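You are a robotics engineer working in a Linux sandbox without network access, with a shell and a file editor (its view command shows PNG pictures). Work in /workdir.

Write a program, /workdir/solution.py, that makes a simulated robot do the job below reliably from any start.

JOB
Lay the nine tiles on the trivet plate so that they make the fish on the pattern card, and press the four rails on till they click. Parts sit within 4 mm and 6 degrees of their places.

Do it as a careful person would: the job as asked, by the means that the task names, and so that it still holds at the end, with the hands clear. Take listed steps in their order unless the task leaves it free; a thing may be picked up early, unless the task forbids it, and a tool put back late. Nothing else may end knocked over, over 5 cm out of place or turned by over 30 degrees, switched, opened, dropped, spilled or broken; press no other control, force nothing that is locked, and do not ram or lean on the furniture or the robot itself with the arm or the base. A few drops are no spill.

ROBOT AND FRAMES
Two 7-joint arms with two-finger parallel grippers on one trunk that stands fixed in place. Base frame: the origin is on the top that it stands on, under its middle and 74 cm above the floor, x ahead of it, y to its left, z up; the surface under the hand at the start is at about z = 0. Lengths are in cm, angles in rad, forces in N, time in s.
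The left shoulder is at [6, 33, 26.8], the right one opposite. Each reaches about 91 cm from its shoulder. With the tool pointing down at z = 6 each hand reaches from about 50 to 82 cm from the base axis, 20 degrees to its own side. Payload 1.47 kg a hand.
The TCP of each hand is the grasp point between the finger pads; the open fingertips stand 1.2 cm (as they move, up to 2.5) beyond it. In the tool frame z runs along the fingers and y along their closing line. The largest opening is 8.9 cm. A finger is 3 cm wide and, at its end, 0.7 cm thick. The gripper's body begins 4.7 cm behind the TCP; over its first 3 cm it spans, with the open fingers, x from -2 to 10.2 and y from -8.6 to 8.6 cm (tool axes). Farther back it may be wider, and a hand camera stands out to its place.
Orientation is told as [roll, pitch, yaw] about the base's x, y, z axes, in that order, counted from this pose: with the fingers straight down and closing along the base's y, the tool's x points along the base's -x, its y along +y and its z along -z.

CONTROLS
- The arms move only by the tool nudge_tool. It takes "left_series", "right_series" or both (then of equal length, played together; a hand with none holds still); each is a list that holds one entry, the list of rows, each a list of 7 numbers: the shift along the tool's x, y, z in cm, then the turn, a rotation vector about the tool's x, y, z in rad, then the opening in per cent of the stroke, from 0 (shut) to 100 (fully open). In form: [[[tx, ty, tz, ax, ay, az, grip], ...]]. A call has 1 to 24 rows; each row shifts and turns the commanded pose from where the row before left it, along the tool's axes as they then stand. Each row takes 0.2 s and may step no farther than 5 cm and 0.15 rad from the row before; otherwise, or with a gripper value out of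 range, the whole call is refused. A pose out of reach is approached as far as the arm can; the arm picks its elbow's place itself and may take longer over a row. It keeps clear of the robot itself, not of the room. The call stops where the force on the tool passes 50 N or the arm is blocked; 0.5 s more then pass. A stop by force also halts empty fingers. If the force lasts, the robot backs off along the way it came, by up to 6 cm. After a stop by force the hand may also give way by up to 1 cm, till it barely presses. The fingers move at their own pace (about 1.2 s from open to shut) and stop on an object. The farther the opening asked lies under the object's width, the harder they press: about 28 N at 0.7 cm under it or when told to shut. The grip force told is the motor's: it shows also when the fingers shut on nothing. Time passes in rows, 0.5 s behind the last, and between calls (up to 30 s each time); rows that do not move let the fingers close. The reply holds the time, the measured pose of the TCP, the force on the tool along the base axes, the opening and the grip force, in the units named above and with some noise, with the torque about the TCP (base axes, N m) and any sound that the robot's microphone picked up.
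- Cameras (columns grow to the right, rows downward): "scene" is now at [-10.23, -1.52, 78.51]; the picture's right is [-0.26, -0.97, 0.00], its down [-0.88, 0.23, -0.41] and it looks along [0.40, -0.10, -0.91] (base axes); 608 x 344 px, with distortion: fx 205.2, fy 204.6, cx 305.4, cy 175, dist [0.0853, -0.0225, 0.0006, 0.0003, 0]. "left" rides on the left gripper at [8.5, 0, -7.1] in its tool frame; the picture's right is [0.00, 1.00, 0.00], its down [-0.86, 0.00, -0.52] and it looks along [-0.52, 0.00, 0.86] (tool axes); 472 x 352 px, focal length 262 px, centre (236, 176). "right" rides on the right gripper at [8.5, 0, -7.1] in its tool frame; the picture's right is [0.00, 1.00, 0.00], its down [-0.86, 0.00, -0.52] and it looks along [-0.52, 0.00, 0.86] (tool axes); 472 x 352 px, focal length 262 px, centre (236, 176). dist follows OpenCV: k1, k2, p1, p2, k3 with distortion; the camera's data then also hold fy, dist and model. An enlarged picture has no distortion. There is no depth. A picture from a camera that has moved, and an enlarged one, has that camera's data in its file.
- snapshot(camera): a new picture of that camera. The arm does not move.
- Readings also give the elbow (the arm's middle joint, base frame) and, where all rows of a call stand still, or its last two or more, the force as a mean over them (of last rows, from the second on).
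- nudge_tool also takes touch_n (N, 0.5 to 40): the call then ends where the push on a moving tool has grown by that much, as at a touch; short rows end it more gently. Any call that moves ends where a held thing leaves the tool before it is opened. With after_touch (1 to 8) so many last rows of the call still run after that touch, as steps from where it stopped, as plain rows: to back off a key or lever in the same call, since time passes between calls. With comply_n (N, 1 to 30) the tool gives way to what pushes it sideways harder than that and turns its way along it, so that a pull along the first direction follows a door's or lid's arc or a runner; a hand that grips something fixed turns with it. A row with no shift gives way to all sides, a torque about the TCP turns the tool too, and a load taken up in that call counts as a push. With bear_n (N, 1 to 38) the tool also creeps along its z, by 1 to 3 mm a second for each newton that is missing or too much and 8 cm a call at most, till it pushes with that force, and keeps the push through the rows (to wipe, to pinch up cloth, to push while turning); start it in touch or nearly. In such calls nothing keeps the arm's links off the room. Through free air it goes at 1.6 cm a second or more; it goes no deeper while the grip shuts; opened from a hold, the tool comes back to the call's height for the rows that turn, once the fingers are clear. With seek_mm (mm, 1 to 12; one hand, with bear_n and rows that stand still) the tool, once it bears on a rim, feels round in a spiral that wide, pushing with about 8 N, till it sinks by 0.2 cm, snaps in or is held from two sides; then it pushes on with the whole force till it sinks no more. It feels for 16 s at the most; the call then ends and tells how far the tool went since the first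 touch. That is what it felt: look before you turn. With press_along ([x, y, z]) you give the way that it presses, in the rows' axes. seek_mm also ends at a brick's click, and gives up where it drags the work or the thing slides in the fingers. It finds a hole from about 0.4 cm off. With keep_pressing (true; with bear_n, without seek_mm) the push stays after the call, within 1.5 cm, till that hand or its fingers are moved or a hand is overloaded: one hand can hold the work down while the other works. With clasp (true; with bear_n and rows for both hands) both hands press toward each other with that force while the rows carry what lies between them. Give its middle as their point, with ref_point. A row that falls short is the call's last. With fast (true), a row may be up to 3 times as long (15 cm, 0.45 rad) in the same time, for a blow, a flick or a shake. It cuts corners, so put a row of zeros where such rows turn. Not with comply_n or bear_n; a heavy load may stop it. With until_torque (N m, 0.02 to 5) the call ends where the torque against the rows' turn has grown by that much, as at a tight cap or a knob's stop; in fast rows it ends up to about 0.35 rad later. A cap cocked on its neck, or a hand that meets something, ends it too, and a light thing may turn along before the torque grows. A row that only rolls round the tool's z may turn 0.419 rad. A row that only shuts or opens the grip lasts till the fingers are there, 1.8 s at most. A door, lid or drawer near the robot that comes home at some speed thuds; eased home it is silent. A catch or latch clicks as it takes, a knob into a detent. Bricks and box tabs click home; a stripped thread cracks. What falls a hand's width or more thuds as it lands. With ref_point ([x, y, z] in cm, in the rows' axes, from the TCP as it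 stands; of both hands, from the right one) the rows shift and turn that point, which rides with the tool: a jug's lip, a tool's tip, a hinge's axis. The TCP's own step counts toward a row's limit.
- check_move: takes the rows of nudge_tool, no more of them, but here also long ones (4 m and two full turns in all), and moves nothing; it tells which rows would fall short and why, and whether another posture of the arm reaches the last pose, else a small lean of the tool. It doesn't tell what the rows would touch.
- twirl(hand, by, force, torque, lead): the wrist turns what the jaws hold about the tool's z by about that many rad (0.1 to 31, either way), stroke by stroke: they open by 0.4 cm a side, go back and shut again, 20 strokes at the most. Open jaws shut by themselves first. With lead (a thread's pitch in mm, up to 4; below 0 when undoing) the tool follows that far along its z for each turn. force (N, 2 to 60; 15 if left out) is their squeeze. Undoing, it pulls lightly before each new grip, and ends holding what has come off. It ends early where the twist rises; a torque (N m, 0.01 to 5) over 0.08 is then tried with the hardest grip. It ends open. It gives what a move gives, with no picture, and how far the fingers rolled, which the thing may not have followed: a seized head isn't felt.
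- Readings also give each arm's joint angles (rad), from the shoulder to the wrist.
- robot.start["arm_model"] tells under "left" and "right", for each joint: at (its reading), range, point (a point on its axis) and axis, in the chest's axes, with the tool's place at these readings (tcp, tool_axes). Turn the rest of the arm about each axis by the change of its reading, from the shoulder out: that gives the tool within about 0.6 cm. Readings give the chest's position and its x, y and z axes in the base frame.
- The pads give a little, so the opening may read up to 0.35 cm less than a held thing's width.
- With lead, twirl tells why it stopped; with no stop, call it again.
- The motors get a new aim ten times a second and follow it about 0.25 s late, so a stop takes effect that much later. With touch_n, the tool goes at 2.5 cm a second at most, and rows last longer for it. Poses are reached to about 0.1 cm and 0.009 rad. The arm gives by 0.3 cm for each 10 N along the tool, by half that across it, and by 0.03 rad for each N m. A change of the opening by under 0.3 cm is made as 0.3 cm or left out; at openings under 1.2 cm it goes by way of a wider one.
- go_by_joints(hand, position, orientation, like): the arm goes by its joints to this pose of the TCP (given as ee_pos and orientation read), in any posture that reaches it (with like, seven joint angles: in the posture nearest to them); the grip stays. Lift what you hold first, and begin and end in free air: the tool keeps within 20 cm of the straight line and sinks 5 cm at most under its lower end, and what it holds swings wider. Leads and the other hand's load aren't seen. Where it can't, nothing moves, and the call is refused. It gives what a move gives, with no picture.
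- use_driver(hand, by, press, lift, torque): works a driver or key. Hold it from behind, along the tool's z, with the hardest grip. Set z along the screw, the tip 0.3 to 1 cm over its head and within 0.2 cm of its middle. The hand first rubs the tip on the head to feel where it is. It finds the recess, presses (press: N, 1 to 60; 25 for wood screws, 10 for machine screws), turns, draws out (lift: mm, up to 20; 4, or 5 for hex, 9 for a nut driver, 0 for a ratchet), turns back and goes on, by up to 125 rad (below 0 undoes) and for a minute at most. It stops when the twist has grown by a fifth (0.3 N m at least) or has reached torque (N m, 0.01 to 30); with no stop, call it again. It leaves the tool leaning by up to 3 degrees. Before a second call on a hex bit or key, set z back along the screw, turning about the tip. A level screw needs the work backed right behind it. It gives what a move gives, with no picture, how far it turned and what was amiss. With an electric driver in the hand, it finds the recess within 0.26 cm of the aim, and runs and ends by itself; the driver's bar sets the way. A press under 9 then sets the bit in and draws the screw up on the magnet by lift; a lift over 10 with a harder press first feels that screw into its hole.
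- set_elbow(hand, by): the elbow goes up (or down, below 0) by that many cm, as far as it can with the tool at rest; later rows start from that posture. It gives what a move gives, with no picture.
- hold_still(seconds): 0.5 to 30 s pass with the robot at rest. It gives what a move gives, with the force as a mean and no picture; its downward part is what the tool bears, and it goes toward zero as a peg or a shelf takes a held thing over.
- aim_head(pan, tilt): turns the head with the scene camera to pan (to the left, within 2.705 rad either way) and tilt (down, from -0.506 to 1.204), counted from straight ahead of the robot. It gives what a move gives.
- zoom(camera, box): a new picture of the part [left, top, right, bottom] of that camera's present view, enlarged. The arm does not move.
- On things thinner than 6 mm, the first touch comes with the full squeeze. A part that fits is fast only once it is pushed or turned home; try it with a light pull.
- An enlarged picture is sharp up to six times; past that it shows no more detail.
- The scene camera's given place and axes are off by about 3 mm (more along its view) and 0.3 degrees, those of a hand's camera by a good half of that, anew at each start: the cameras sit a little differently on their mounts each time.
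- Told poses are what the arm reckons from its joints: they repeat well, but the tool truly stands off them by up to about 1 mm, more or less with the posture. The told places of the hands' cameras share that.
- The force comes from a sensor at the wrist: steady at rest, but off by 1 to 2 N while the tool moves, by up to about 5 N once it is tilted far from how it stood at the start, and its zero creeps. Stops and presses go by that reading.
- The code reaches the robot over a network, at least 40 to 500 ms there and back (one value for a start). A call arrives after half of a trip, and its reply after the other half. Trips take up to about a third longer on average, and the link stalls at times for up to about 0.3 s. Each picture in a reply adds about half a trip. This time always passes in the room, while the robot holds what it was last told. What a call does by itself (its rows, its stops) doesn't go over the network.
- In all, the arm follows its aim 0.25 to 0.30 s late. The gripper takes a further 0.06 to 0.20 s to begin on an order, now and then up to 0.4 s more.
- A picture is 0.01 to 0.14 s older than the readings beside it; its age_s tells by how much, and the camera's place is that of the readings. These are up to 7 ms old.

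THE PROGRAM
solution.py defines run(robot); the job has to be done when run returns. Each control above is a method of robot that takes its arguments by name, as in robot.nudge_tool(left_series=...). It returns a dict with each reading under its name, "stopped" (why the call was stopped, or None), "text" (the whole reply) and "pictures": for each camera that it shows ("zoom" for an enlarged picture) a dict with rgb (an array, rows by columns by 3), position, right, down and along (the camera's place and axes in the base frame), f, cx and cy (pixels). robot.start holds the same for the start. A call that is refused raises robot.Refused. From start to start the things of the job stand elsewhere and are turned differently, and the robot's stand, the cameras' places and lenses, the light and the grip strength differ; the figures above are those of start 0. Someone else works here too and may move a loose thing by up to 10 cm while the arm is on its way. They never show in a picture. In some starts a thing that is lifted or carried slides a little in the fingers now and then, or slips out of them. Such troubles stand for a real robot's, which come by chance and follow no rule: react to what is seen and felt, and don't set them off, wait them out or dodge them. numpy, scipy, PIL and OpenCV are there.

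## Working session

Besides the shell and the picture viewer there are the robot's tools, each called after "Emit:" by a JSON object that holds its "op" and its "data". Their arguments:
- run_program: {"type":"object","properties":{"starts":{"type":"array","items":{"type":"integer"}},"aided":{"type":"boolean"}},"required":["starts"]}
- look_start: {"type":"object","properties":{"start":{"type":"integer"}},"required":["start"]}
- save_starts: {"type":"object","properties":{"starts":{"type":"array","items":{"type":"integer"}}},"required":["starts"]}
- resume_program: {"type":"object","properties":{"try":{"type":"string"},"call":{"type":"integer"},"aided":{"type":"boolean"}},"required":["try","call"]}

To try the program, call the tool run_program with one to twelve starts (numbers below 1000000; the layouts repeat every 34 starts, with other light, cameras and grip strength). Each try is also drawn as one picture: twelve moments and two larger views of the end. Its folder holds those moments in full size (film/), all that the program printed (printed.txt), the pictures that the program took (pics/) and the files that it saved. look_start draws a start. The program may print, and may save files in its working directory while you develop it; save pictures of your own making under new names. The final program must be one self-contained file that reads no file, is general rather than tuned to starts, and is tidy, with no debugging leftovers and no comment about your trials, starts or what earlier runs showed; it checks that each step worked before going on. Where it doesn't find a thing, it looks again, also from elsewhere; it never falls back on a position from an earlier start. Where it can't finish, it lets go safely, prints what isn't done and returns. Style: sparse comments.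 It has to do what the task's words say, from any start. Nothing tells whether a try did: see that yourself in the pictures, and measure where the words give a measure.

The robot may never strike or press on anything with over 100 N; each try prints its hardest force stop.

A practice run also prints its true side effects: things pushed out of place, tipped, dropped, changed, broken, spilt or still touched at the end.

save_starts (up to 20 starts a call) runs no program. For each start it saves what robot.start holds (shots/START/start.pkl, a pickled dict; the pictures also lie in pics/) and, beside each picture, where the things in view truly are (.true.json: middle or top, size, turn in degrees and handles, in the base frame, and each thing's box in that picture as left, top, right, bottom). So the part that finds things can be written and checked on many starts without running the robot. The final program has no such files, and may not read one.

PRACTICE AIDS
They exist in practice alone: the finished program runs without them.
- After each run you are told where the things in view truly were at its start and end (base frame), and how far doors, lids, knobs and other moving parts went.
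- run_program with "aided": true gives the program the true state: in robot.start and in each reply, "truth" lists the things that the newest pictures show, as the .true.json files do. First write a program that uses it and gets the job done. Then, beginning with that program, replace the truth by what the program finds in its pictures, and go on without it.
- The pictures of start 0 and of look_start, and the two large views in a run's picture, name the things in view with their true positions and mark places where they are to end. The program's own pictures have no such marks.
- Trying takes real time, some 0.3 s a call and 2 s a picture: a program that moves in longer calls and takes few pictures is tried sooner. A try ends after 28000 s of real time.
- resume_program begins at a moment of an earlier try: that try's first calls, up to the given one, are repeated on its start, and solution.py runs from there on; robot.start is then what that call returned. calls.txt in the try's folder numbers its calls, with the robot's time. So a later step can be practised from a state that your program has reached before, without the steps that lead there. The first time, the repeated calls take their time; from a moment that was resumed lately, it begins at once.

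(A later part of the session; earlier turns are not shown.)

```bash
cd /workdir; ls; wc -l src/*
```

```text
dev
pics
runs
shots
solution.py
src
start0
tmp
  237 src/10_motion.py
  428 src/20_vision.py
  147 src/30_rig.py
  812 total
```

```bash
cd /workdir; cat src/10_motion.py src/30_rig.py
```

```text
"""Lays the nine tiles on the trivet plate after the pattern card and presses the four rails on."""
import itertools

import cv2
import numpy as np
from scipy import ndimage
from scipy.optimize import least_squares
from scipy.spatial import ConvexHull
from scipy.spatial.transform import Rotation

HANDS = ("left", "right")
DOWN = np.diag([-1.0, 1.0, -1.0])
UP = np.array([0.0, 0.0, 1.0])
STROKE = 8.89
CAMERA_AT = np.array([8.5, 0.0, -7.1])
CAMERA_TILT = 0.543

# Balls over the links: which frame, along the link, along the joint's axis, radius.
LINK_BALLS = [(0, -7, 0, 5.2), (0, 0, 1.5, 5.8), (1, 0, 7.5, 5.6), (1, 6, 7.5, 5.4), (1, 13, 7, 5.2), (1, 14, 1, 5.2),
              (1, 19, 0, 5.2), (1, 25, 0, 5.4), (2, 0, -1.5, 5.6), (4, 0, -8.0, 5.2), (3, -31, -7.5, 5.2),
              (3, -26, -4, 5.4), (3, -20, 0, 4.8), (3, -14, 0, 4.6), (5, -8, 3, 5.0), (5, 0, 5.5, 4.8),
              (5, 0, -1, 5.2), (6, 0, 0, 5.0)]
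LINK_RADII = np.array([b[3] for b in LINK_BALLS])

CARD_LEAN = np.radians(30)
CARD_FOOT, CARD_HALF, CARD_TOP, CARD_BACK = -9.9, 21.0, 27.0, 10.0
CARD_PICTURE, CARD_SCALE = (-7.5, 14.0), 1.15
BORDER = 7.06
PATTERN_SCALE, PATTERN_HALF = 25, 195
SQUARE = np.array([(-1, -1), (1, -1), (1, 1), (-1, 1)], float)
TABLE_LOW, TABLE_HIGH = (-25, -85), (95, 85)

TILE_SIDE, TILE_HEIGHT, PITCH = 5.0, 1.2, 5.1
CELLS = np.array([(x, y) for y in (1, 0, -1) for x in (-1, 0, 1)], float)
PLATE_HALF, PLATE_TOP, PIN_LINE = 9.8, 0.9, 8.75
RAIL_WIDTH, RAIL_HEIGHT, HOLE_RADIUS = 2.1, 1.2, 0.35
RAIL_HALF, RAIL_HOLES = (7.65, 9.8), (5.05, 6.05)


def wrap(a):
    return (a + np.pi) % (2 * np.pi) - np.pi


def unit(a):
    return np.array([np.cos(a), np.sin(a)])


def turn2(a):
    return np.array([[np.cos(a), -np.sin(a)], [np.sin(a), np.cos(a)]])


def turn3(a):
    return Rotation.from_rotvec([0, 0, a]).as_matrix()


def compose(a, b):
    """Planar pose b, given in the frame a, in the frame that a is given in."""
    return np.r_[a[:2] + turn2(a[2]) @ np.asarray(b[:2]), wrap(a[2] + b[2])]


def relative(a, b):
    return np.r_[turn2(-a[2]) @ (np.asarray(b[:2]) - a[:2]), wrap(b[2] - a[2])]


def tool_axes(yaw, pitch=0.0):
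    """Tool axes for a yaw about the vertical and a pitch about the closing line."""
    yaw, pitch = np.broadcast_arrays(yaw, pitch)
    angles = np.stack([pitch.ravel(), yaw.ravel()], 1)
    return (Rotation.from_euler("yz", angles).as_matrix() @ DOWN).reshape(yaw.shape + (3, 3))


def tip_length(opening):
    """How far the fingertips stand beyond the TCP."""
    return float(np.interp(opening, [0, 0.8, 2.1, 3.6, 5.0, 6.2, 7.6, 8.9],
                           [2.44, 2.48, 2.51, 2.45, 2.27, 2.05, 1.69, 1.19]))


def box_distance(d):
    return np.linalg.norm(np.maximum(d, 0), axis=-1) + np.minimum(d.max(-1), 0)


def segment_distance(points, a, b):
    ab = b - a
    t = np.clip((points - a) @ ab / max(ab @ ab, 1e-9), 0, 1)
    return np.linalg.norm(points - a - t[..., None] * ab, axis=-1)


def gripper_balls(opening):
    """Balls (x, y, z, radius) in the tool frame that cover the gripper and its camera."""
    knuckle = np.interp(opening, [0, 2.7, 5.5, 8.9], [5.2, 6.5, 7.6, 8.7])
    knuckle_z = np.interp(opening, [0, 2.7, 5.5, 8.9], [-4.0, -4.6, -5.4, -6.9])
    tip = tip_length(opening)
    balls = [(9.4, 0, -8.1, 2.3), (6.2, 0, -10.5, 1.0), (-4.2, 0, -9.0, 1.9), (-4.2, 0, -10.8, 1.9),
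             (0, 0, -16.5, 4.1), (0, 0, -19.5, 4.3), (0, 0, -24.0, 4.8), (0, 0, -27.0, 4.8), (0, -4.2, -16.7, 1.5)]
    for s in (-1, 1):
        balls += [(0, s * (knuckle - 0.9), knuckle_z, 1.2), (0, s * (opening / 2 + 1.0), tip - 4.0, 1.7),
                  (0, s * (opening / 2 + 0.5), tip - 1.4, 1.5), (0, s * 2.0, -9.0, 3.3), (0, s * 1.3, -13.0, 3.8)]
        balls += [(x, s * y, -5.9, 1.4) for x in (-1.5, 1.5) for y in (1.3, 3.8)]
    return np.array(balls, float)


class Arm:
    """Kinematics of one arm, for many postures at once."""

    def __init__(self, start, hand):
        model = start["arm_model"][hand]
        chest, origin = np.array(start["chest axes"]).T, np.array(start["chest position"])
        self.zero = np.array(model["at"])
        self.low, self.high = np.array(model["range"]).T
        self.points = np.array(model["point"]) @ chest.T + origin
        axes = np.array(model["axis"]) @ chest.T
        self.axes = axes / np.linalg.norm(axes, axis=1)[:, None]
        self.cross = np.array([np.cross(np.eye(3), a) for a in self.axes])
        self.tcp = chest @ model["tcp"] + origin
        self.tool = Rotation.from_matrix(chest @ np.array(model["tool_axes"]).T).as_matrix()
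        self.base = self.points[0, :2]
        self.sense = np.sign(self.axes[0, 2])

    def forward(self, q):
        q = np.atleast_2d(q)
        d = (q - self.zero)[..., None, None]
        steps = np.eye(3) + np.sin(d) * self.cross + (1 - np.cos(d)) * (self.cross @ self.cross)
        R, t = np.tile(np.eye(3), (len(q), 1, 1)), np.zeros((len(q), 3))
        points, axes = np.empty((2, len(q), 7, 3))
        for i in range(7):
            points[:, i], axes[:, i] = R @ self.points[i] + t, R @ self.axes[i]
            R = R @ steps[:, i]
            t = points[:, i] - R @ self.points[i]
        return R @ self.tcp + t, R @ self.tool, points, axes

    def inverse(self, q, p, R, rounds):
        """Least joint motion from q toward the poses; also tells which were reached."""
        for k in range(rounds + 1):
            at, axes_now, points, axes = self.forward(q)
            turn = Rotation.from_matrix(R @ axes_now.transpose(0, 2, 1)).as_rotvec()
            error = np.concatenate([(p - at) / 30, turn], 1)
            if k == rounds or np.abs(error).max() < 5e-4:
                return q, np.abs(error).max(1) < 4e-3
            J = np.concatenate([np.cross(axes, at[:, None] - points) / 30, axes], 2)
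            JJ = J.transpose(0, 2, 1) @ J + 5e-4 * np.eye(6)
            dq = (J @ np.linalg.solve(JJ, error[..., None]))[..., 0]
            dq *= np.minimum(1, 0.5 / (np.abs(dq).max(1, keepdims=True) + 1e-9))
            q = np.clip(q + dq, self.low + 0.03, self.high - 0.03)

    def postures(self, p, R):
        """Distinct postures that reach a pose."""
        offset = p[:2] - self.base
        azimuth = self.sense * np.arctan2(offset[1], offset[0])
        lean = np.interp(np.linalg.norm(offset), [25, 45, 75], [-0.4, 0.2, 1.0])
        seeds = [(azimuth, lean, 0, 2.0, 0, 1.0, 0)]
        seeds += [(azimuth + s * u, side, -s * u, 2.0, 0, 1.0, 0) for s in (-1, 1)
                  for u, side in ((0.4, lean), (0.8, lean), (0.5, 0.6), (1.0, 0.5), (1.0, 1.0), (1.5, 0.4), (1.5, 0.9))]
        q = np.array(seeds, float)
        q[:, 0] = np.clip(wrap(q[:, 0]), -3, 3)
        twist = self.forward(q)[1].transpose(0, 2, 1) @ R
        roll = np.arctan2(twist[:, 1, 0] - twist[:, 0, 1], twist[:, 0, 0] + twist[:, 1, 1])
        q[:, 6] = roll * np.sign(self.axes[6] @ self.tool[:, 2])
        other = q[np.abs(q[:, 6]) > 2.0] * [1, 1, 1, 1, 1, 1, -1]
        q, reached = self.inverse(np.vstack([q, other]), p, R, 25)
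        found = []
        for one in q[reached]:
            if all(np.abs(one - f).max() > 0.2 for f in found):
                found.append(one)
        return np.array(found).reshape(-1, 7)

    def strain(self, q):
        """Grows toward the joints' ends, with a swung elbow and with a stretched arm."""
        margin = np.minimum(q - self.low, self.high - q)
        return (8 * np.maximum(0.3 - margin, 0).sum(-1) + 0.8 * np.abs(q[..., 4])
                + 0.15 * np.abs(q[..., 2]) + 4 * np.maximum(0.9 - q[..., 3], 0))

    def balls(self, q):
        """Centres of the balls that cover the links (radii in LINK_BALLS), and the tool's pose."""
        p, R, points, axes = self.forward(q)
        upper = self.sense * axes[:, 2]
        fore = self.sense * axes[:, 4]
        frames = ((points[:, 0], np.broadcast_to(UP, p.shape), axes[:, 1]), (points[:, 0], upper, axes[:, 1]),
                  (points[:, 3], upper, axes[:, 3]), (points[:, 4], fore, axes[:, 3]),
                  (points[:, 3], fore, axes[:, 3]), (points[:, 4], fore, axes[:, 5]),
                  (p - 24.7 * R[:, :, 2], -R[:, :, 2], axes[:, 5]))
        centres = [frames[k][0] + along * frames[k][1] + self.sense * side * frames[k][2]
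                   for k, along, side, _ in LINK_BALLS]
        return np.stack(centres, 1), p, R


class Room:
    """What the arms have to keep clear of: the card, the wall behind it, the camera post and each other."""

    def __init__(self, start):
        self.arms = {h: Arm(start, h) for h in HANDS}
        self.joints = {h: np.array(start[h + "_joint angles"]) for h in HANDS}
        self.card = None

    def card_distance(self, points):
        local = (points[..., :2] - self.card[:2]) @ turn2(self.card[2])
        front = (CARD_FOOT - local[..., 1]) * np.cos(CARD_LEAN) + points[..., 2] * np.sin(CARD_LEAN)
        face = np.maximum(front, points[..., 2] - CARD_TOP)
        card = box_distance(np.stack([face, np.abs(local[..., 0]) - CARD_HALF], -1))
        wall = CARD_BACK - 0.08 * np.abs(local[..., 0]) - local[..., 1]
        return np.minimum(card, wall)

    @staticmethod
    def post_distance(points):
        foot = box_distance(np.stack([np.linalg.norm(points[..., :2], axis=-1) - 5.0, points[..., 2] - 4.2], -1))
        bracket = box_distance(np.abs(points - [-3.1, 0, 8.9]) - [10.8, 2.7, 1.2])
        neck = segment_distance(points, np.array([0, 0, 5.0]), np.array([0, 0, 6.0])) - 3.5
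        pole = segment_distance(points, np.array([0, 0, 10.0]), np.array([-16.0, 0, 72])) - 2.2
        head = np.linalg.norm(points - [-14, 0, 78], axis=-1) - 10
        return np.minimum.reduce([foot, bracket, neck, pole, head])

    def body_balls(self, hand, q, opening, load=None):
        links, p, R = self.arms[hand].balls(q)
        balls = gripper_balls(opening) if load is None else np.vstack([gripper_balls(opening), load])
        tool = p[:, None] + balls[:, :3] @ R.transpose(0, 2, 1)
        return np.concatenate([links, tool], 1), np.r_[LINK_RADII, balls[:, 3]]

    def clearance(self, hand, q, opening, load=None):
        """Free space round the arm in each posture: to the room, and to the robot itself."""
        points, radii = self.body_balls(hand, q, opening, load)
        links, upper = len(LINK_RADII), 8
        room = (points[:, :links, 2] - LINK_RADII - 2).min(1)
        if self.card is not None:
            slack = np.where(np.arange(len(radii)) < links, 1.5, 0)
            room = np.minimum(room, (self.card_distance(points) - radii - slack).min(1))
        body = self.post_distance(points)
        for h, arm in self.arms.items():
            column = segment_distance(points, np.r_[arm.base, 0], np.r_[arm.base, 20]) - 4.8
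            if h == hand:
                column[:, :upper] = np.inf
                gaps = np.linalg.norm(points[:, links - 4:, None] - points[:, None, :upper], axis=-1)
                column[:, links - 4:] = np.minimum(column[:, links - 4:], (gaps - LINK_RADII[:upper]).min(-1))
            else:
                others, sizes = self.body_balls(h, self.joints[h], STROKE)
                squares = (points ** 2).sum(-1)[..., None] + (others[0] ** 2).sum(-1) - 2 * points @ others[0].T
                column = np.minimum(column, (np.sqrt(np.maximum(squares, 0)) - sizes).min(-1))
            body = np.minimum(body, column)
        return room, (body - radii).min(1)


class Setback(Exception):
    """A step did not work out; the caller may try it another way."""


class Rig:
    """The robot's controls, with poses as arrays and moves checked against the room."""

    def __init__(self, robot):
        self.robot = robot
        self.room = Room(robot.start)
        self.state = dict(robot.start)
        self.reply = robot.start
        self.grip = {h: 100.0 for h in HANDS}
        self.mount = {h: np.zeros(6) for h in HANDS}

    def call(self, name, **arguments):
        try:
            self.reply = getattr(self.robot, name)(**arguments)
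        except self.robot.Refused as refusal:
            raise Setback(f"{name} refused: {refusal}") from None
        self.state.update(self.reply)
        for h in HANDS:
            self.room.joints[h] = np.array(self.state[h + "_joint angles"])
        return self.reply

    def pose(self, hand):
        R = Rotation.from_euler("xyz", self.state[hand + "_orientation"]).as_matrix() @ DOWN
        return np.array(self.state[hand + "_ee_pos"]), R

    def opening(self, hand):
        return self.state[hand + "_opening"]

    def rows(self, hand, poses, step, turn=0.14):
        p, R = self.pose(hand)
        rows = []
        for goal, axes in poses:
            twist = Rotation.from_matrix(R.T @ axes).as_rotvec()
            n = int(np.ceil(max(np.linalg.norm(goal - p) / step, np.linalg.norm(twist) / turn, 1e-6)))
            for _ in range(n):
                rows.append([*map(float, R.T @ (goal - p) / n), *map(float, twist / n), self.grip[hand]])
                R = R @ Rotation.from_rotvec(twist / n).as_matrix()
            p = goal
        return rows

    def nudge(self, hand, rows, **options):
        """Plays the rows; returns why they were stopped, if they were."""
        for i in range(0, len(rows), 24):
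            if self.call("nudge_tool", **{hand + "_series": [rows[i:i + 24]]}, **options)["stopped"]:
                return self.reply["stopped"]
        return None

    def glide(self, hand, poses, step=4.0, **options):
        return self.nudge(hand, self.rows(hand, poses, step), **options)

    def shift(self, hand, by, step=4.0, **options):
        p, R = self.pose(hand)
        return self.glide(hand, [(p + by, R)], step, **options)

    def set_opening(self, hand, opening):
        self.grip[hand] = float(np.clip(100 * opening / STROKE, 0, 100))
        self.nudge(hand, [[0, 0, 0, 0, 0, 0, self.grip[hand]]])

    def travel(self, hand, goal, load=None):
        """Goes by the joints to a posture, on a way that is clear."""
        arm = self.room.arms[hand]
        way = self.find_way(hand, self.room.joints[hand], goal, load)
        for a, b in zip(way, way[1:]):
            for q in self.split_leg(arm, a, b):
                p, R = (v[0] for v in arm.forward(q)[:2])
                angles = Rotation.from_matrix(R @ DOWN).as_euler("xyz")
                self.call("go_by_joints", hand=hand, position=p.tolist(), orientation=angles.tolist(), like=q.tolist())
                if self.reply["stopped"] or np.linalg.norm(self.pose(hand)[0] - p) > 1.5:
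                    raise Setback(f"the {hand} arm was held up: {self.reply['stopped']}")

    def split_leg(self, arm, a, b):
        t = np.linspace(0, 1, 9)[:, None]
        p = arm.forward(a + t * (b - a))[0]
        if segment_distance(p, p[0], p[-1]).max() < 12 and p[:, 2].min() > min(p[0, 2], p[-1, 2]) - 3:
            return [b]
        return self.split_leg(arm, a, (a + b) / 2) + self.split_leg(arm, (a + b) / 2, b)

    def find_way(self, hand, start, goal, load):
        arm, opening = self.room.arms[hand], self.opening(hand)
        ends = np.array([start, goal])
        p, R = arm.forward(ends)[:2]
        needs = [min(want, c.min() - 0.3) for want, c in zip((3.0, 2.0), self.room.clearance(hand, ends, opening, load))]
        floor = min(9.0, p[:, 2].min() - 0.7)

        def clear(a, b):
            q = np.linspace(a, b, 4 + int(np.abs(b - a).max() / 0.05))
            at, axes = arm.forward(q)[:2]
            room, body = self.room.clearance(hand, q, opening, load)
            return (room.min() > needs[0] and body.min() > needs[1] and at[:, 2].min() > floor
                    and axes[:, 2, 2].max() < -0.5)

        if clear(start, goal):
            return [start, goal]
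        nodes = [start, goal]
        for rise in (10, 24):
            q, reached = arm.inverse(ends, p + rise * UP, R, 15)
            nodes += list(q[reached])
        random = np.random.default_rng(0)
        for attempt in range(4):
            for _ in range(8 * attempt):
                q = start + random.uniform(-0.1, 1.1, 7) * (goal - start) + random.normal(0, 0.2, 7)
                q = np.clip(q - [0, random.uniform(0, 0.8), 0, 0, 0, 0, 0], arm.low + 0.1, arm.high - 0.1)
                at, axes = arm.forward(q)[:2]
                if at[0, 2] > 15 and axes[0, 2, 2] < -0.5:
                    nodes.append(q)
            ways, queue = {0: [start]}, [0]
            for i in queue:
                for j in range(1, len(nodes)):
                    if j not in ways and clear(nodes[i], nodes[j]):
                        ways[j] = ways[i] + [nodes[j]]
                        queue.append(j)
                        if j == 1:
                            return ways[1]
        raise Setback(f"no clear way for the {hand} arm")

    def best_posture(self, hand, poses, margin=2.5):
        """The easiest clear posture for any of the poses, or None."""
        arm = self.room.arms[hand]
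        q = np.vstack([arm.postures(p, R) for p, R in poses])
        if not len(q):
            return None
        room, body = self.room.clearance(hand, q, self.opening(hand))
        cost = arm.strain(q) + 0.1 * np.abs(q - self.room.joints[hand]).sum(1)
        cost[(room < margin) | (body < margin)] = np.inf
        return q[cost.argmin()] if np.isfinite(cost.min()) else None

    def park(self, hand):
        """Folds the arm up high over its base, turned away from the other arm as far as the wall allows."""
        arm = self.room.arms[hand]
        spots = [np.sign(arm.base[1]) * np.radians(a) for a in range(-50, 61, 10)]
        clear = [a for a in spots if self.room.card_distance(np.r_[arm.base + 32 * unit(a), 42]) > 14]
        for azimuth in clear[::-1]:
            p = np.r_[arm.base + 32 * unit(azimuth), 44]
            if np.linalg.norm(self.pose(hand)[0] - p) < 3:
                return
            q = self.best_posture(hand, [(p, tool_axes(azimuth + s * np.pi / 2)) for s in (-1, 1)], margin=5.0)
            if q is not None:
                try:
                    return self.travel(hand, q)
                except Setback:
                    pass
```

```bash
cd /workdir; cat src/20_vision.py
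```

```text
class View:
    """A picture with its camera; `mount` corrects a hand camera's place, in the tool's axes."""

    def __init__(self, picture, tool=None, opening=None, mount=None):
        self.rgb = np.asarray(picture["rgb"], np.float32)
        self.told = (np.array(picture["position"], float),
                     Rotation.from_matrix([picture["right"], picture["down"], picture["along"]]).as_matrix())
        self.position, self.axes = self.told
        self.f = picture["f"]
        self.centre = np.array([picture["cx"], picture["cy"]]) - 0.5
        self.tool = tool
        soft = cv2.GaussianBlur(self.rgb, (0, 0), 0.6) + 4
        self.blue = np.log(soft[..., 2] / soft[..., 0])
        self.red = soft[..., 0]
        self.light = soft.mean(2)
        self.open = np.ones(self.red.shape, np.float32)
        self.open[:2] = self.open[-2:] = self.open[:, :2] = self.open[:, -2:] = 0
        if tool is not None:
            self.remount(mount)
            self.hide_fingers(opening)

    def remount(self, mount):
        R = self.tool[1]
        self.position = self.told[0] + R @ mount[:3]
        self.axes = self.told[1] @ Rotation.from_rotvec(-R @ mount[3:]).as_matrix()

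    def hide(self, corners):
        outline = cv2.convexHull(np.clip(self.project(corners), -5000, 5000).astype(np.int32))
        cv2.fillConvexPoly(self.open, outline, 0)

    def hide_fingers(self, opening):
        p, R = self.tool
        tip, inner = tip_length(opening), opening / 2 - 0.15
        for s in (-1, 1):
            for x, y, z in (((-1.7, 1.7), (inner, inner + 1.0), (tip + 0.15, tip - 1.2)),
                            ((-1.7, 1.7), (inner, inner + 1.6), (tip - 0.9, tip - 4.0)),
                            ((-1.8, 1.8), (inner - 0.2, inner + 2.6), (tip - 3.3, -4.7))):
                self.hide(p + np.array(list(itertools.product(x, s * np.array(y), z))) @ R.T)

    def project(self, points):
        local = (points - self.position) @ self.axes.T
        return self.f * local[..., :2] / np.maximum(local[..., 2:], 1e-2) + self.centre

    def on_level(self, pixels, z):
        flat = (np.asarray(pixels, float) - self.centre) / self.f
        rays = np.concatenate([flat, np.ones_like(flat[..., :1])], -1) @ self.axes
        return self.position + rays * ((z - self.position[2]) / np.minimum(rays[..., 2], -1e-3))[..., None]

    def sample(self, image, points):
        return pick_pixels(image, self.project(points))

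    def sees(self, points):
        return self.sample(self.open, points) > 0.99

    def pixel_size(self, point):
        ray = point - self.position
        return abs(ray @ self.axes[2]) / self.f

    def plan_view(self, z, scale, centre, half):
        """Pixels that show a square of the level z from above, and the places they stand for."""
        steps = np.arange(-int(half * scale), int(half * scale) + 1) / scale
        places = np.stack(np.meshgrid(centre[0] + steps, centre[1] + steps), -1)
        return np.clip(self.project(at_height(places, z)), -99, 9999).astype(np.float32), places

    def footprint(self):
        """Middle and half size of a square of the table that holds what the picture shows."""
        h, w = self.red.shape
        corners = np.clip(self.on_level([(0, 0), (w, 0), (0, h), (w, h)], 0)[:, :2], TABLE_LOW, TABLE_HIGH)
        return (corners.min(0) + corners.max(0)) / 2, np.ptp(corners, axis=0).max() / 2


def at_height(places, z):
    places = np.asarray(places, float)
    return np.concatenate([places, np.broadcast_to(z, places.shape[:-1])[..., None]], -1)


def placed(pose, points):
    """Points of a thing (x, y and height) in the base frame, for its planar pose."""
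    return points @ turn3(pose[2]).T + [pose[0], pose[1], 0]


def pick_pixels(image, pixels):
    return ndimage.map_coordinates(image, [pixels[..., 1], pixels[..., 0]], order=1)


def remap(image, pixels):
    return cv2.remap(image, pixels, None, cv2.INTER_LINEAR)


def find_edges(view, image, points, normals, reach, least):
    """Where the image rises most steeply along each normal: pixels, their directions and which were found."""
    pixels = view.project(points)
    ways = view.project(points + 0.01 * normals) - pixels
    along = view.project(points + 0.01 * np.cross(normals, UP)) - pixels
    across = along[:, ::-1] * [1, -1] / (np.linalg.norm(along, axis=1, keepdims=True) + 1e-9)
    across *= np.sign((across * ways).sum(1, keepdims=True))
    span = np.maximum(reach * np.abs((across * ways).sum(1)) / 0.01, 2.0)
    half = int(min(np.percentile(span, 90), 40) * 2) + 3
    steps = np.arange(-half, half + 1) / 2
    line = pixels[:, None] + steps[:, None] * across[:, None]
    side = across[:, None, ::-1] * [1, -1]
    profile = sum(pick_pixels(image, line + k * side) for k in (-1, 0, 1)) / 3
    slope = ndimage.gaussian_filter1d(profile, 1.6, axis=1, order=1, mode="nearest") * 2
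    usable = ndimage.minimum_filter1d(pick_pixels(view.open, line), 9, axis=1) > 0.99
    peaks = (slope[:, 1:-1] >= slope[:, :-2]) & (slope[:, 1:-1] > slope[:, 2:])
    peaks &= usable[:, 1:-1] & (np.abs(steps[1:-1]) <= span[:, None])
    k = (slope[:, 1:-1] * peaks).argmax(1) + 1
    rows = np.arange(len(k))
    a, b, c = slope[rows, k - 1], slope[rows, k], slope[rows, k + 1]
    offset = steps[k] + 0.25 * (a - c) / np.minimum(a - 2 * b + c, -1e-9)
    return pixels + offset[:, None] * across, across, peaks[rows, k - 1] & (b > least)


def edge_misfit(view, points, found):
    pixels, across, good = found
    return ((view.project(points[good]) - pixels[good]) * across[good]).sum(1)


def box_outline(view, pose, half, heights, spacing):
    """Points and normals of an upright box's outline against what lies round it, in the box's own frame."""
    eye = relative(pose, np.r_[view.position[:2], 0])
    points, normals = [], []
    for axis, sign in itertools.product((0, 1), (-1, 1)):
        run = half[1 - axis] - 0.3
        side = np.zeros((max(int(2 * run / spacing), 5), 3))
        side[:, axis], side[:, 1 - axis] = sign * half[axis], np.linspace(-run, run, len(side))
        side[:, 2] = heights[0] if sign * eye[axis] > half[axis] else heights[1]
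        points.append(side)
        normals.append(np.tile(sign * np.eye(3)[axis], (len(side), 1)))
    return np.vstack(points), np.vstack(normals)


def card_point(card, x, up):
    """A point of the card's face, from its picture's middle, in the sizes of the real trivet."""
    slope = CARD_PICTURE[1] + CARD_SCALE * np.asarray(up, float)
    local = np.stack(np.broadcast_arrays(CARD_PICTURE[0] + CARD_SCALE * np.asarray(x, float),
                                         CARD_FOOT + slope * np.sin(CARD_LEAN), slope * np.cos(CARD_LEAN)), -1)
    return placed(card, local)


def find_card(view):
    """The card's pose and the corners of its blue picture in the view, or None."""
    level = max(0.35, 0.5 * np.percentile(view.blue, 99.5))
    mask = cv2.morphologyEx((view.blue > level).astype(np.uint8), cv2.MORPH_CLOSE, np.ones((5, 5), np.uint8))
    model = card_point(np.zeros(3), *(1.5 * PITCH * SQUARE).T)
    best = None
    for contour in cv2.findContours(mask, cv2.RETR_EXTERNAL, cv2.CHAIN_APPROX_SIMPLE)[0]:
        hull = cv2.convexHull(contour)
        if cv2.contourArea(hull) < (10 * view.f / 100) ** 2 or len(hull) < 4:
            continue
        quad = cv2.approxPolyN(hull.astype(np.float32), 4).reshape(4, 2)
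        for order, k in itertools.product((1, -1), range(4)):
            corners = np.roll(quad[::order], k, 0)
            seen = view.on_level(corners, model[:, 2])[:, :2]
            a, b = (model[:, :2] - model[:, :2].mean(0)) @ [1, 1j], (seen - seen.mean(0)) @ [1, 1j]
            yaw = np.angle(b @ a.conj())
            error = np.abs(a * np.exp(1j * yaw) - b).max()
            if error < 1.5 and (best is None or error < best[0]):
                best = error, np.r_[seen.mean(0) - turn2(yaw) @ model[:, :2].mean(0), yaw], corners
    return best and best[1:]


def read_pattern(view, corners):
    """The card's picture seen square on: 0 for the glaze, 1 for the scratched lines. None if it isn't whole."""
    def mapped(H, places):
        return cv2.perspectiveTransform(places.reshape(1, -1, 2), H).reshape(places.shape)

    H = cv2.getPerspectiveTransform(np.float32(1.5 * PITCH * SQUARE), np.float32(corners))
    run = np.linspace(-6.5, 6.5, 40)
    for reach in (0.4, 0.25, 0.25):
        steps = np.linspace(-reach, reach, 41)
        lines = []
        for k in range(4):
            side = np.stack(np.broadcast_arrays(run[:, None], -BORDER + steps), -1) @ turn2(k * np.pi / 2).T
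            profile = pick_pixels(view.red, mapped(H, side))
            weight = np.maximum(profile - (profile.min(1) + profile.max(1))[:, None] / 2, 0) + 1e-6
            ridge = (side * weight[..., None]).sum(1) / weight.sum(1)[:, None]
            dx, dy, x, y = cv2.fitLine(np.float32(ridge), cv2.DIST_L1, 0, 1e-3, 1e-3).ravel()
            if np.percentile(np.abs((ridge - [x, y]) @ [-dy, dx]), 85) > 0.08 and reach < 0.3:
                return None
            lines.append(np.cross([x, y, 1], [x + dx, y + dy, 1]))
        meets = np.array([np.cross(lines[k - 1], lines[k]) for k in range(4)], float)
        H = cv2.getPerspectiveTransform(np.float32(BORDER * SQUARE), np.float32(mapped(H, meets[:, :2] / meets[:, 2:])))
    steps = np.arange(-PATTERN_HALF, PATTERN_HALF + 1) / PATTERN_SCALE
    pixels = mapped(H, np.stack(np.meshgrid(steps, steps), -1)).astype(np.float32)
    red = cv2.remap(view.rgb[..., 0], pixels, None, cv2.INTER_CUBIC)
    low, high = np.percentile(red, [25, 90])
    return np.clip((red - low) / (high - low), -0.1, 1.2)


class TileFinder:
    """Finds and tells the tiles by the nine fields of the card's picture."""
    SCALE, ANGLES = 5, np.radians(np.arange(0, 360, 10))

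    def __init__(self, pattern):
        steps = np.arange(-2.36 * PATTERN_SCALE, 2.36 * PATTERN_SCALE + 1) / PATTERN_SCALE
        self.inner = np.stack(np.meshgrid(steps, steps), -1)
        self.faces = [pick_pixels(pattern, (self.inner + PITCH * cell) * PATTERN_SCALE + PATTERN_HALF) for cell in CELLS]
        self.radius = int(3.4 * self.SCALE)
        steps = np.arange(-self.radius, self.radius + 1) / self.SCALE
        window = np.stack(np.meshgrid(steps, steps), -1).reshape(-1, 2)
        local = np.array([window @ turn2(a) for a in self.ANGLES])
        self.masks = (np.abs(local).max(-1) < 2.3).astype(np.float32)
        shapes = np.array([pick_pixels(self.blurred(k, 0.17), (local + 2.36) * PATTERN_SCALE) for k in range(9)])
        shapes = (shapes - ((shapes * self.masks).sum(-1) / self.masks.sum(-1))[..., None]) * self.masks
        self.shapes = (shapes / np.linalg.norm(shapes, axis=-1, keepdims=True)).astype(np.float32)

    def blurred(self, tile, sigma):
        return ndimage.gaussian_filter(self.faces[tile], sigma * PATTERN_SCALE, mode="nearest")

    def guesses(self, view, place, z, reach):
        """The best coarse pose near a place for each tile, best first."""
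        pixels, places = view.plan_view(z, self.SCALE, place, reach + self.radius / self.SCALE)
        blur = np.sqrt(max((0.17 / view.pixel_size(np.r_[place, z])) ** 2 - 1, 0.1))
        red = remap(cv2.GaussianBlur(view.red, (0, 0), blur), pixels)
        size = 2 * self.radius + 1
        patches = np.lib.stride_tricks.sliding_window_view(red, (size, size)).reshape(-1, size * size)
        spread = patches ** 2 @ self.masks.T - (patches @ self.masks.T) ** 2 / self.masks.sum(1)
        scores = (patches @ self.shapes.reshape(-1, size * size).T).reshape(len(patches), 9, -1)
        scores /= np.sqrt(np.maximum(spread, 0) + 25 * self.masks.sum(1))[:, None]
        middles = places[self.radius:-self.radius, self.radius:-self.radius].reshape(-1, 2)
        found = []
        for tile in range(9):
            i, a = np.unravel_index(scores[:, tile].argmax(), scores[:, tile].shape)
            found.append((scores[i, tile, a], tile, np.r_[middles[i], wrap(self.ANGLES[a])]))
        return sorted(found, key=lambda g: -g[0])

    def fit(self, view, tile, centre, axes, free, blurs=(0.2, 0.0)):
        """Fits a tile's face, moving the `free` ones of x, y, z and the turns about them. Gives centre, axes, match."""
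        pixel = view.pixel_size(centre)
        flat = self.inner[::2, ::2].reshape(-1, 2)
        match = 0.0
        for blur in blurs:
            sigma = max(blur, 0.06, pixel)
            face = self.blurred(tile, np.sqrt(sigma ** 2 - 0.05 ** 2))[::2, ::2].ravel()
            image = cv2.GaussianBlur(view.red, (0, 0), np.sqrt(max((sigma / pixel) ** 2 - 1, 0.05)))
            keep = view.sees(centre + flat @ axes[:, :2].T) & (np.abs(flat).max(1) < 2.5 - min(2 * sigma, 0.3))
            if keep.mean() < 0.4:
                return centre, axes, 0.0
            basis = np.linalg.qr(np.c_[np.ones(len(flat)), face, face[:, None] * flat, flat][keep])[0]

            def moved(x):
                full = np.zeros(6)
                full[free] = x
                return centre + axes @ full[:3], axes @ Rotation.from_rotvec(full[3:] / 2.5).as_matrix()

            def seen(x):
                c, R = moved(x)
                return view.sample(image, c + flat[keep] @ R[:, :2].T)

            def misfit(x):
                values = seen(x)
                return (values - basis @ (basis.T @ values)) / (values.std() + 1)

            x = descend(misfit, np.zeros(len(free)), 0.01, 0.3)
            values = seen(x)
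            match = np.corrcoef(values, face[keep])[0, 1] if values.std() > 2 else 0.0
            centre, axes = moved(x)
        return centre, axes, match

    def fit_flat(self, view, tile, pose, z):
        centre, axes, match = self.fit(view, tile, np.r_[pose[:2], z], turn3(pose[2]), [0, 1, 5])
        return np.r_[centre[:2], np.arctan2(axes[1, 0], axes[0, 0])], match

    def near(self, view, place, z, reach=2.4):
        """The tile that lies near a place, as (tile, pose, match), or None."""
        fits = [(tile, *self.fit_flat(view, tile, pose, z)) for score, tile, pose in self.guesses(view, place, z, reach)[:3]
                if score > 0.5]
        best = max(fits, key=lambda f: f[2], default=None)
        return best if best and best[2] > 0.8 else None

    def all(self, view):
        pixels, places = view.plan_view(TILE_HEIGHT, 4, *view.footprint())
        mask = ((remap(view.blue, pixels) > 0.3) & (remap(view.open, pixels) > 0.99)).astype(np.uint8)
        labels, _ = ndimage.label(cv2.morphologyEx(mask, cv2.MORPH_CLOSE, np.ones((5, 5), np.uint8)))
        found = []
        for k, box in enumerate(ndimage.find_objects(labels), 1):
            spots = places[box][labels[box] == k]
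            if len(spots) < 5 or np.ptp(spots, axis=0).max() > 15:
                continue
            for _ in range(3):
                for _, pose, _ in found:
                    spots = spots[np.abs((spots - pose[:2]) @ turn2(pose[2])).max(1) > 3.2]
                if len(spots) < 5:
                    break
                hit = self.near(view, spots.mean(0), TILE_HEIGHT, 3.4)
                if hit is None or any(np.linalg.norm(hit[1][:2] - f[1][:2]) < 3 for f in found):
                    break
                found.append(hit)
        return found


def descend(misfit, x, probe, stride, rounds=12):
    """Gauss-Newton with a bounded step."""
    for _ in range(rounds):
        r = misfit(x)
        J = np.array([(misfit(x + d) - misfit(x - d)) / (2 * probe) for d in probe * np.eye(len(x))]).T
        step = np.linalg.lstsq(J.T @ J + 1e-6 * np.eye(len(x)), -J.T @ r, rcond=None)[0]
        x = x + step * min(1, stride / (np.abs(step).max() + 1e-12))
        if np.abs(step).max() < 0.001:
            break
    return x


def hole_rims(kind):
    """Points round a rail's two holes, in its own frame with the top at zero, and their normals."""
    normals = at_height(unit(np.linspace(0, 2 * np.pi, 16, endpoint=False)).T, 0)
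    points = [HOLE_RADIUS * normals + [s * RAIL_HOLES[kind], 0, 0] for s in (-1, 1)]
    return np.vstack(points), np.vstack([normals, normals])


def fit_rail(view, kind, pose, top, reach=0.5):
    """Fits a level rail by its outline and holes. Gives the pose, or None."""
    rims, rim_normals = hole_rims(kind)
    rims[:, 2] = top
    brightness = np.log(view.light)
    for span in (reach, 0.2, 0.12):
        outline, normals = box_outline(view, pose, (RAIL_HALF[kind], RAIL_WIDTH / 2), (top - RAIL_HEIGHT, top), 0.5)
        R = turn3(pose[2])
        sides = find_edges(view, view.blue, placed(pose, outline), normals @ R.T, span, 0.03)
        holes = find_edges(view, brightness, placed(pose, rims), rim_normals @ R.T, min(span, 0.3), 0.04)
        if sides[2].sum() < 15 or holes[2].sum() < 8:
            return None

        def misfit(x):
            return np.r_[0.6 * edge_misfit(view, placed(x, outline), sides), edge_misfit(view, placed(x, rims), holes)]

        pose = least_squares(misfit, pose, loss="cauchy", f_scale=0.7, x_scale=[1, 1, 0.1]).x
    return pose


def find_rails(view, top=RAIL_HEIGHT):
    """Level rails as (kind, pose), told by their two holes in a strip of darker wood."""
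    scale = 7
    pixels, places = view.plan_view(top, scale, *view.footprint())
    blur = max(0.08 / view.pixel_size(np.r_[view.footprint()[0], top]), 0.3)
    light = np.log(remap(cv2.GaussianBlur(view.light, (0, 0), blur), pixels) + 1)
    light = cv2.GaussianBlur(light, (0, 0), 0.8)
    disc = cv2.getStructuringElement(cv2.MORPH_ELLIPSE, (9, 9))
    pits = cv2.GaussianBlur(cv2.morphologyEx(light, cv2.MORPH_BLACKHAT, disc), (0, 0), 1.2)
    brown = cv2.blur(remap(view.blue, pixels), (9, 9)) < -0.5
    spots = places[(pits > 0.12) & (pits == cv2.dilate(pits, disc)) & brown & (remap(view.open, pixels) > 0.99)]
    found = []
    for a, b in itertools.combinations(spots[:150], 2):
        kind = int(np.linalg.norm(a - b) / 2 > np.mean(RAIL_HOLES))
        if abs(np.linalg.norm(a - b) / 2 - RAIL_HOLES[kind]) > 0.25:
            continue
        pose = np.r_[(a + b) / 2, np.arctan2(*(b - a)[::-1])]
        run = np.linspace(-1, 1, 25) * (RAIL_HALF[kind] - 0.5)
        strips = placed(pose, np.stack(np.broadcast_arrays(run, np.array([[0.55], [-0.55], [2.1], [-2.1]]), top), -1))
        seen, blue = view.sees(strips), view.sample(view.blue, strips)
        if seen.all(0).sum() < 10:
            continue
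        blue = blue[:, seen.all(0)]
        wood = np.median(blue[:2])
        if np.percentile(np.abs(blue[:2] - wood), 85) < 0.17 and np.percentile(blue[2:].max(0), 20) > wood + 0.25:
            pose = fit_rail(view, kind, pose, top)
            if pose is not None and all(np.linalg.norm(pose[:2] - f[1][:2]) > 1.5 for f in found):
                found.append((kind, pose))
    return found


def plate_edges(view, pose, reach):
    points, normals = box_outline(view, pose, (PLATE_HALF, PLATE_HALF), (0, PLATE_TOP), 0.3)
    keep = (np.abs(points[:, 0]) > 2.9) | (points[:, 1] < 0)
    points, normals = points[keep], normals[keep]
    world, ways = placed(pose, points), normals @ turn3(pose[2]).T
    found = find_edges(view, np.sqrt(view.red), world, ways, reach, 0.4)
    inside, outside = (pick_pixels(view.blue, found[0] + k * found[1]) for k in (-4, 4))
    return points, normals, (*found[:2], found[2] & (outside < inside - 0.12) & (inside > -0.35))


def fit_plate(view, pose, reach=0.6):
    """Fits the plate's outline. Gives the pose and how many points bear it out along its x and y."""
    start = pose
    for span in (reach, min(reach, 0.4), 0.15):
        points, normals, found = plate_edges(view, pose, span)
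        if found[2].sum() < 12:
            return start, np.zeros(2)
        weight = np.where(points[found[2], 2] > 0, 1, 0.5)

        def misfit(x):
            return np.r_[weight * edge_misfit(view, placed(x, points), found), 0.3 * (x - start) * [1, 1, 10]]

        pose = least_squares(misfit, pose, loss="cauchy", f_scale=0.7 + 3 * span, x_scale=[1, 1, 0.1]).x
    close = np.abs(edge_misfit(view, placed(pose, points), found)) < 1.0
    return pose, np.abs(normals[found[2]][close, :2]).sum(0)


def find_plate(view):
    """The plate as (pose, whether its tab was made out), or None."""
    scale = 2
    pixels, places = view.plan_view(PLATE_TOP, scale, *view.footprint())
    seen = remap(view.open, pixels) > 0.99
    blue, light = remap(view.blue, pixels), remap(view.light, pixels)
    wood = seen & (blue < -0.2) & (blue > -0.85)
    if wood.sum() < 200:
        return None
    bright, tone = np.median(light[wood]), np.median(blue[wood])
    wood = seen & (np.abs(blue - tone) < 0.15) & (light > 0.55 * bright)
    dark = seen & (blue > tone + 0.2) & (blue < tone + 0.75) & (light < 0.62 * bright)
    cover = (dark | (seen & (blue > 0.5))).astype(np.float32) - wood
    steps = np.arange(-17 * scale, 17 * scale + 1) / scale
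    window = np.stack(np.meshgrid(steps, steps), -1)
    best = (0,)
    for yaw in np.radians(np.arange(0, 90, 4)):
        extent = np.abs(window @ turn2(yaw)).max(-1)
        inside, ring = (extent < PLATE_HALF) & (extent > 6.5), (extent > PLATE_HALF + 0.3) & (extent < PLATE_HALF + 2)
        within = cv2.filter2D(cover, -1, np.float32(inside / inside.sum()), borderType=cv2.BORDER_CONSTANT)
        around = cv2.filter2D(np.float32(wood) - dark, -1, np.float32(ring / ring.sum()), borderType=cv2.BORDER_CONSTANT)
        score = np.maximum(within, 0) * np.maximum(around, 0)
        best = max(best, (score.max(), yaw, tuple(places.reshape(-1, 2)[score.argmax()])))
    if best[0] < 0.2:
        return None
    pose, support = fit_plate(view, np.r_[best[2], best[1]], 1.2)
    if support.min() < 12:
        return None
    tab = np.array([(x, PLATE_HALF + y, PLATE_TOP) for x in (-1.5, -1.2, 1.2, 1.5) for y in (1.3, 2.0, 2.7)])
    evidence = []
    for k in range(4):
        spots = (placed(pose + [0, 0, k * np.pi / 2], tab)[:, :2] - places[0, 0]) * scale
        evidence.append(pick_pixels(np.float32(dark) - wood, spots).mean())
    order = np.argsort(evidence)[::-1]
    pose[2] = wrap(pose[2] + order[0] * np.pi / 2)
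    return pose, evidence[order[1]] < -0.3 and evidence[order[0]] > evidence[order[1]] + 0.5 or (
        evidence[order[0]] > 0.7 and evidence[order[1]] < 0.2)
```

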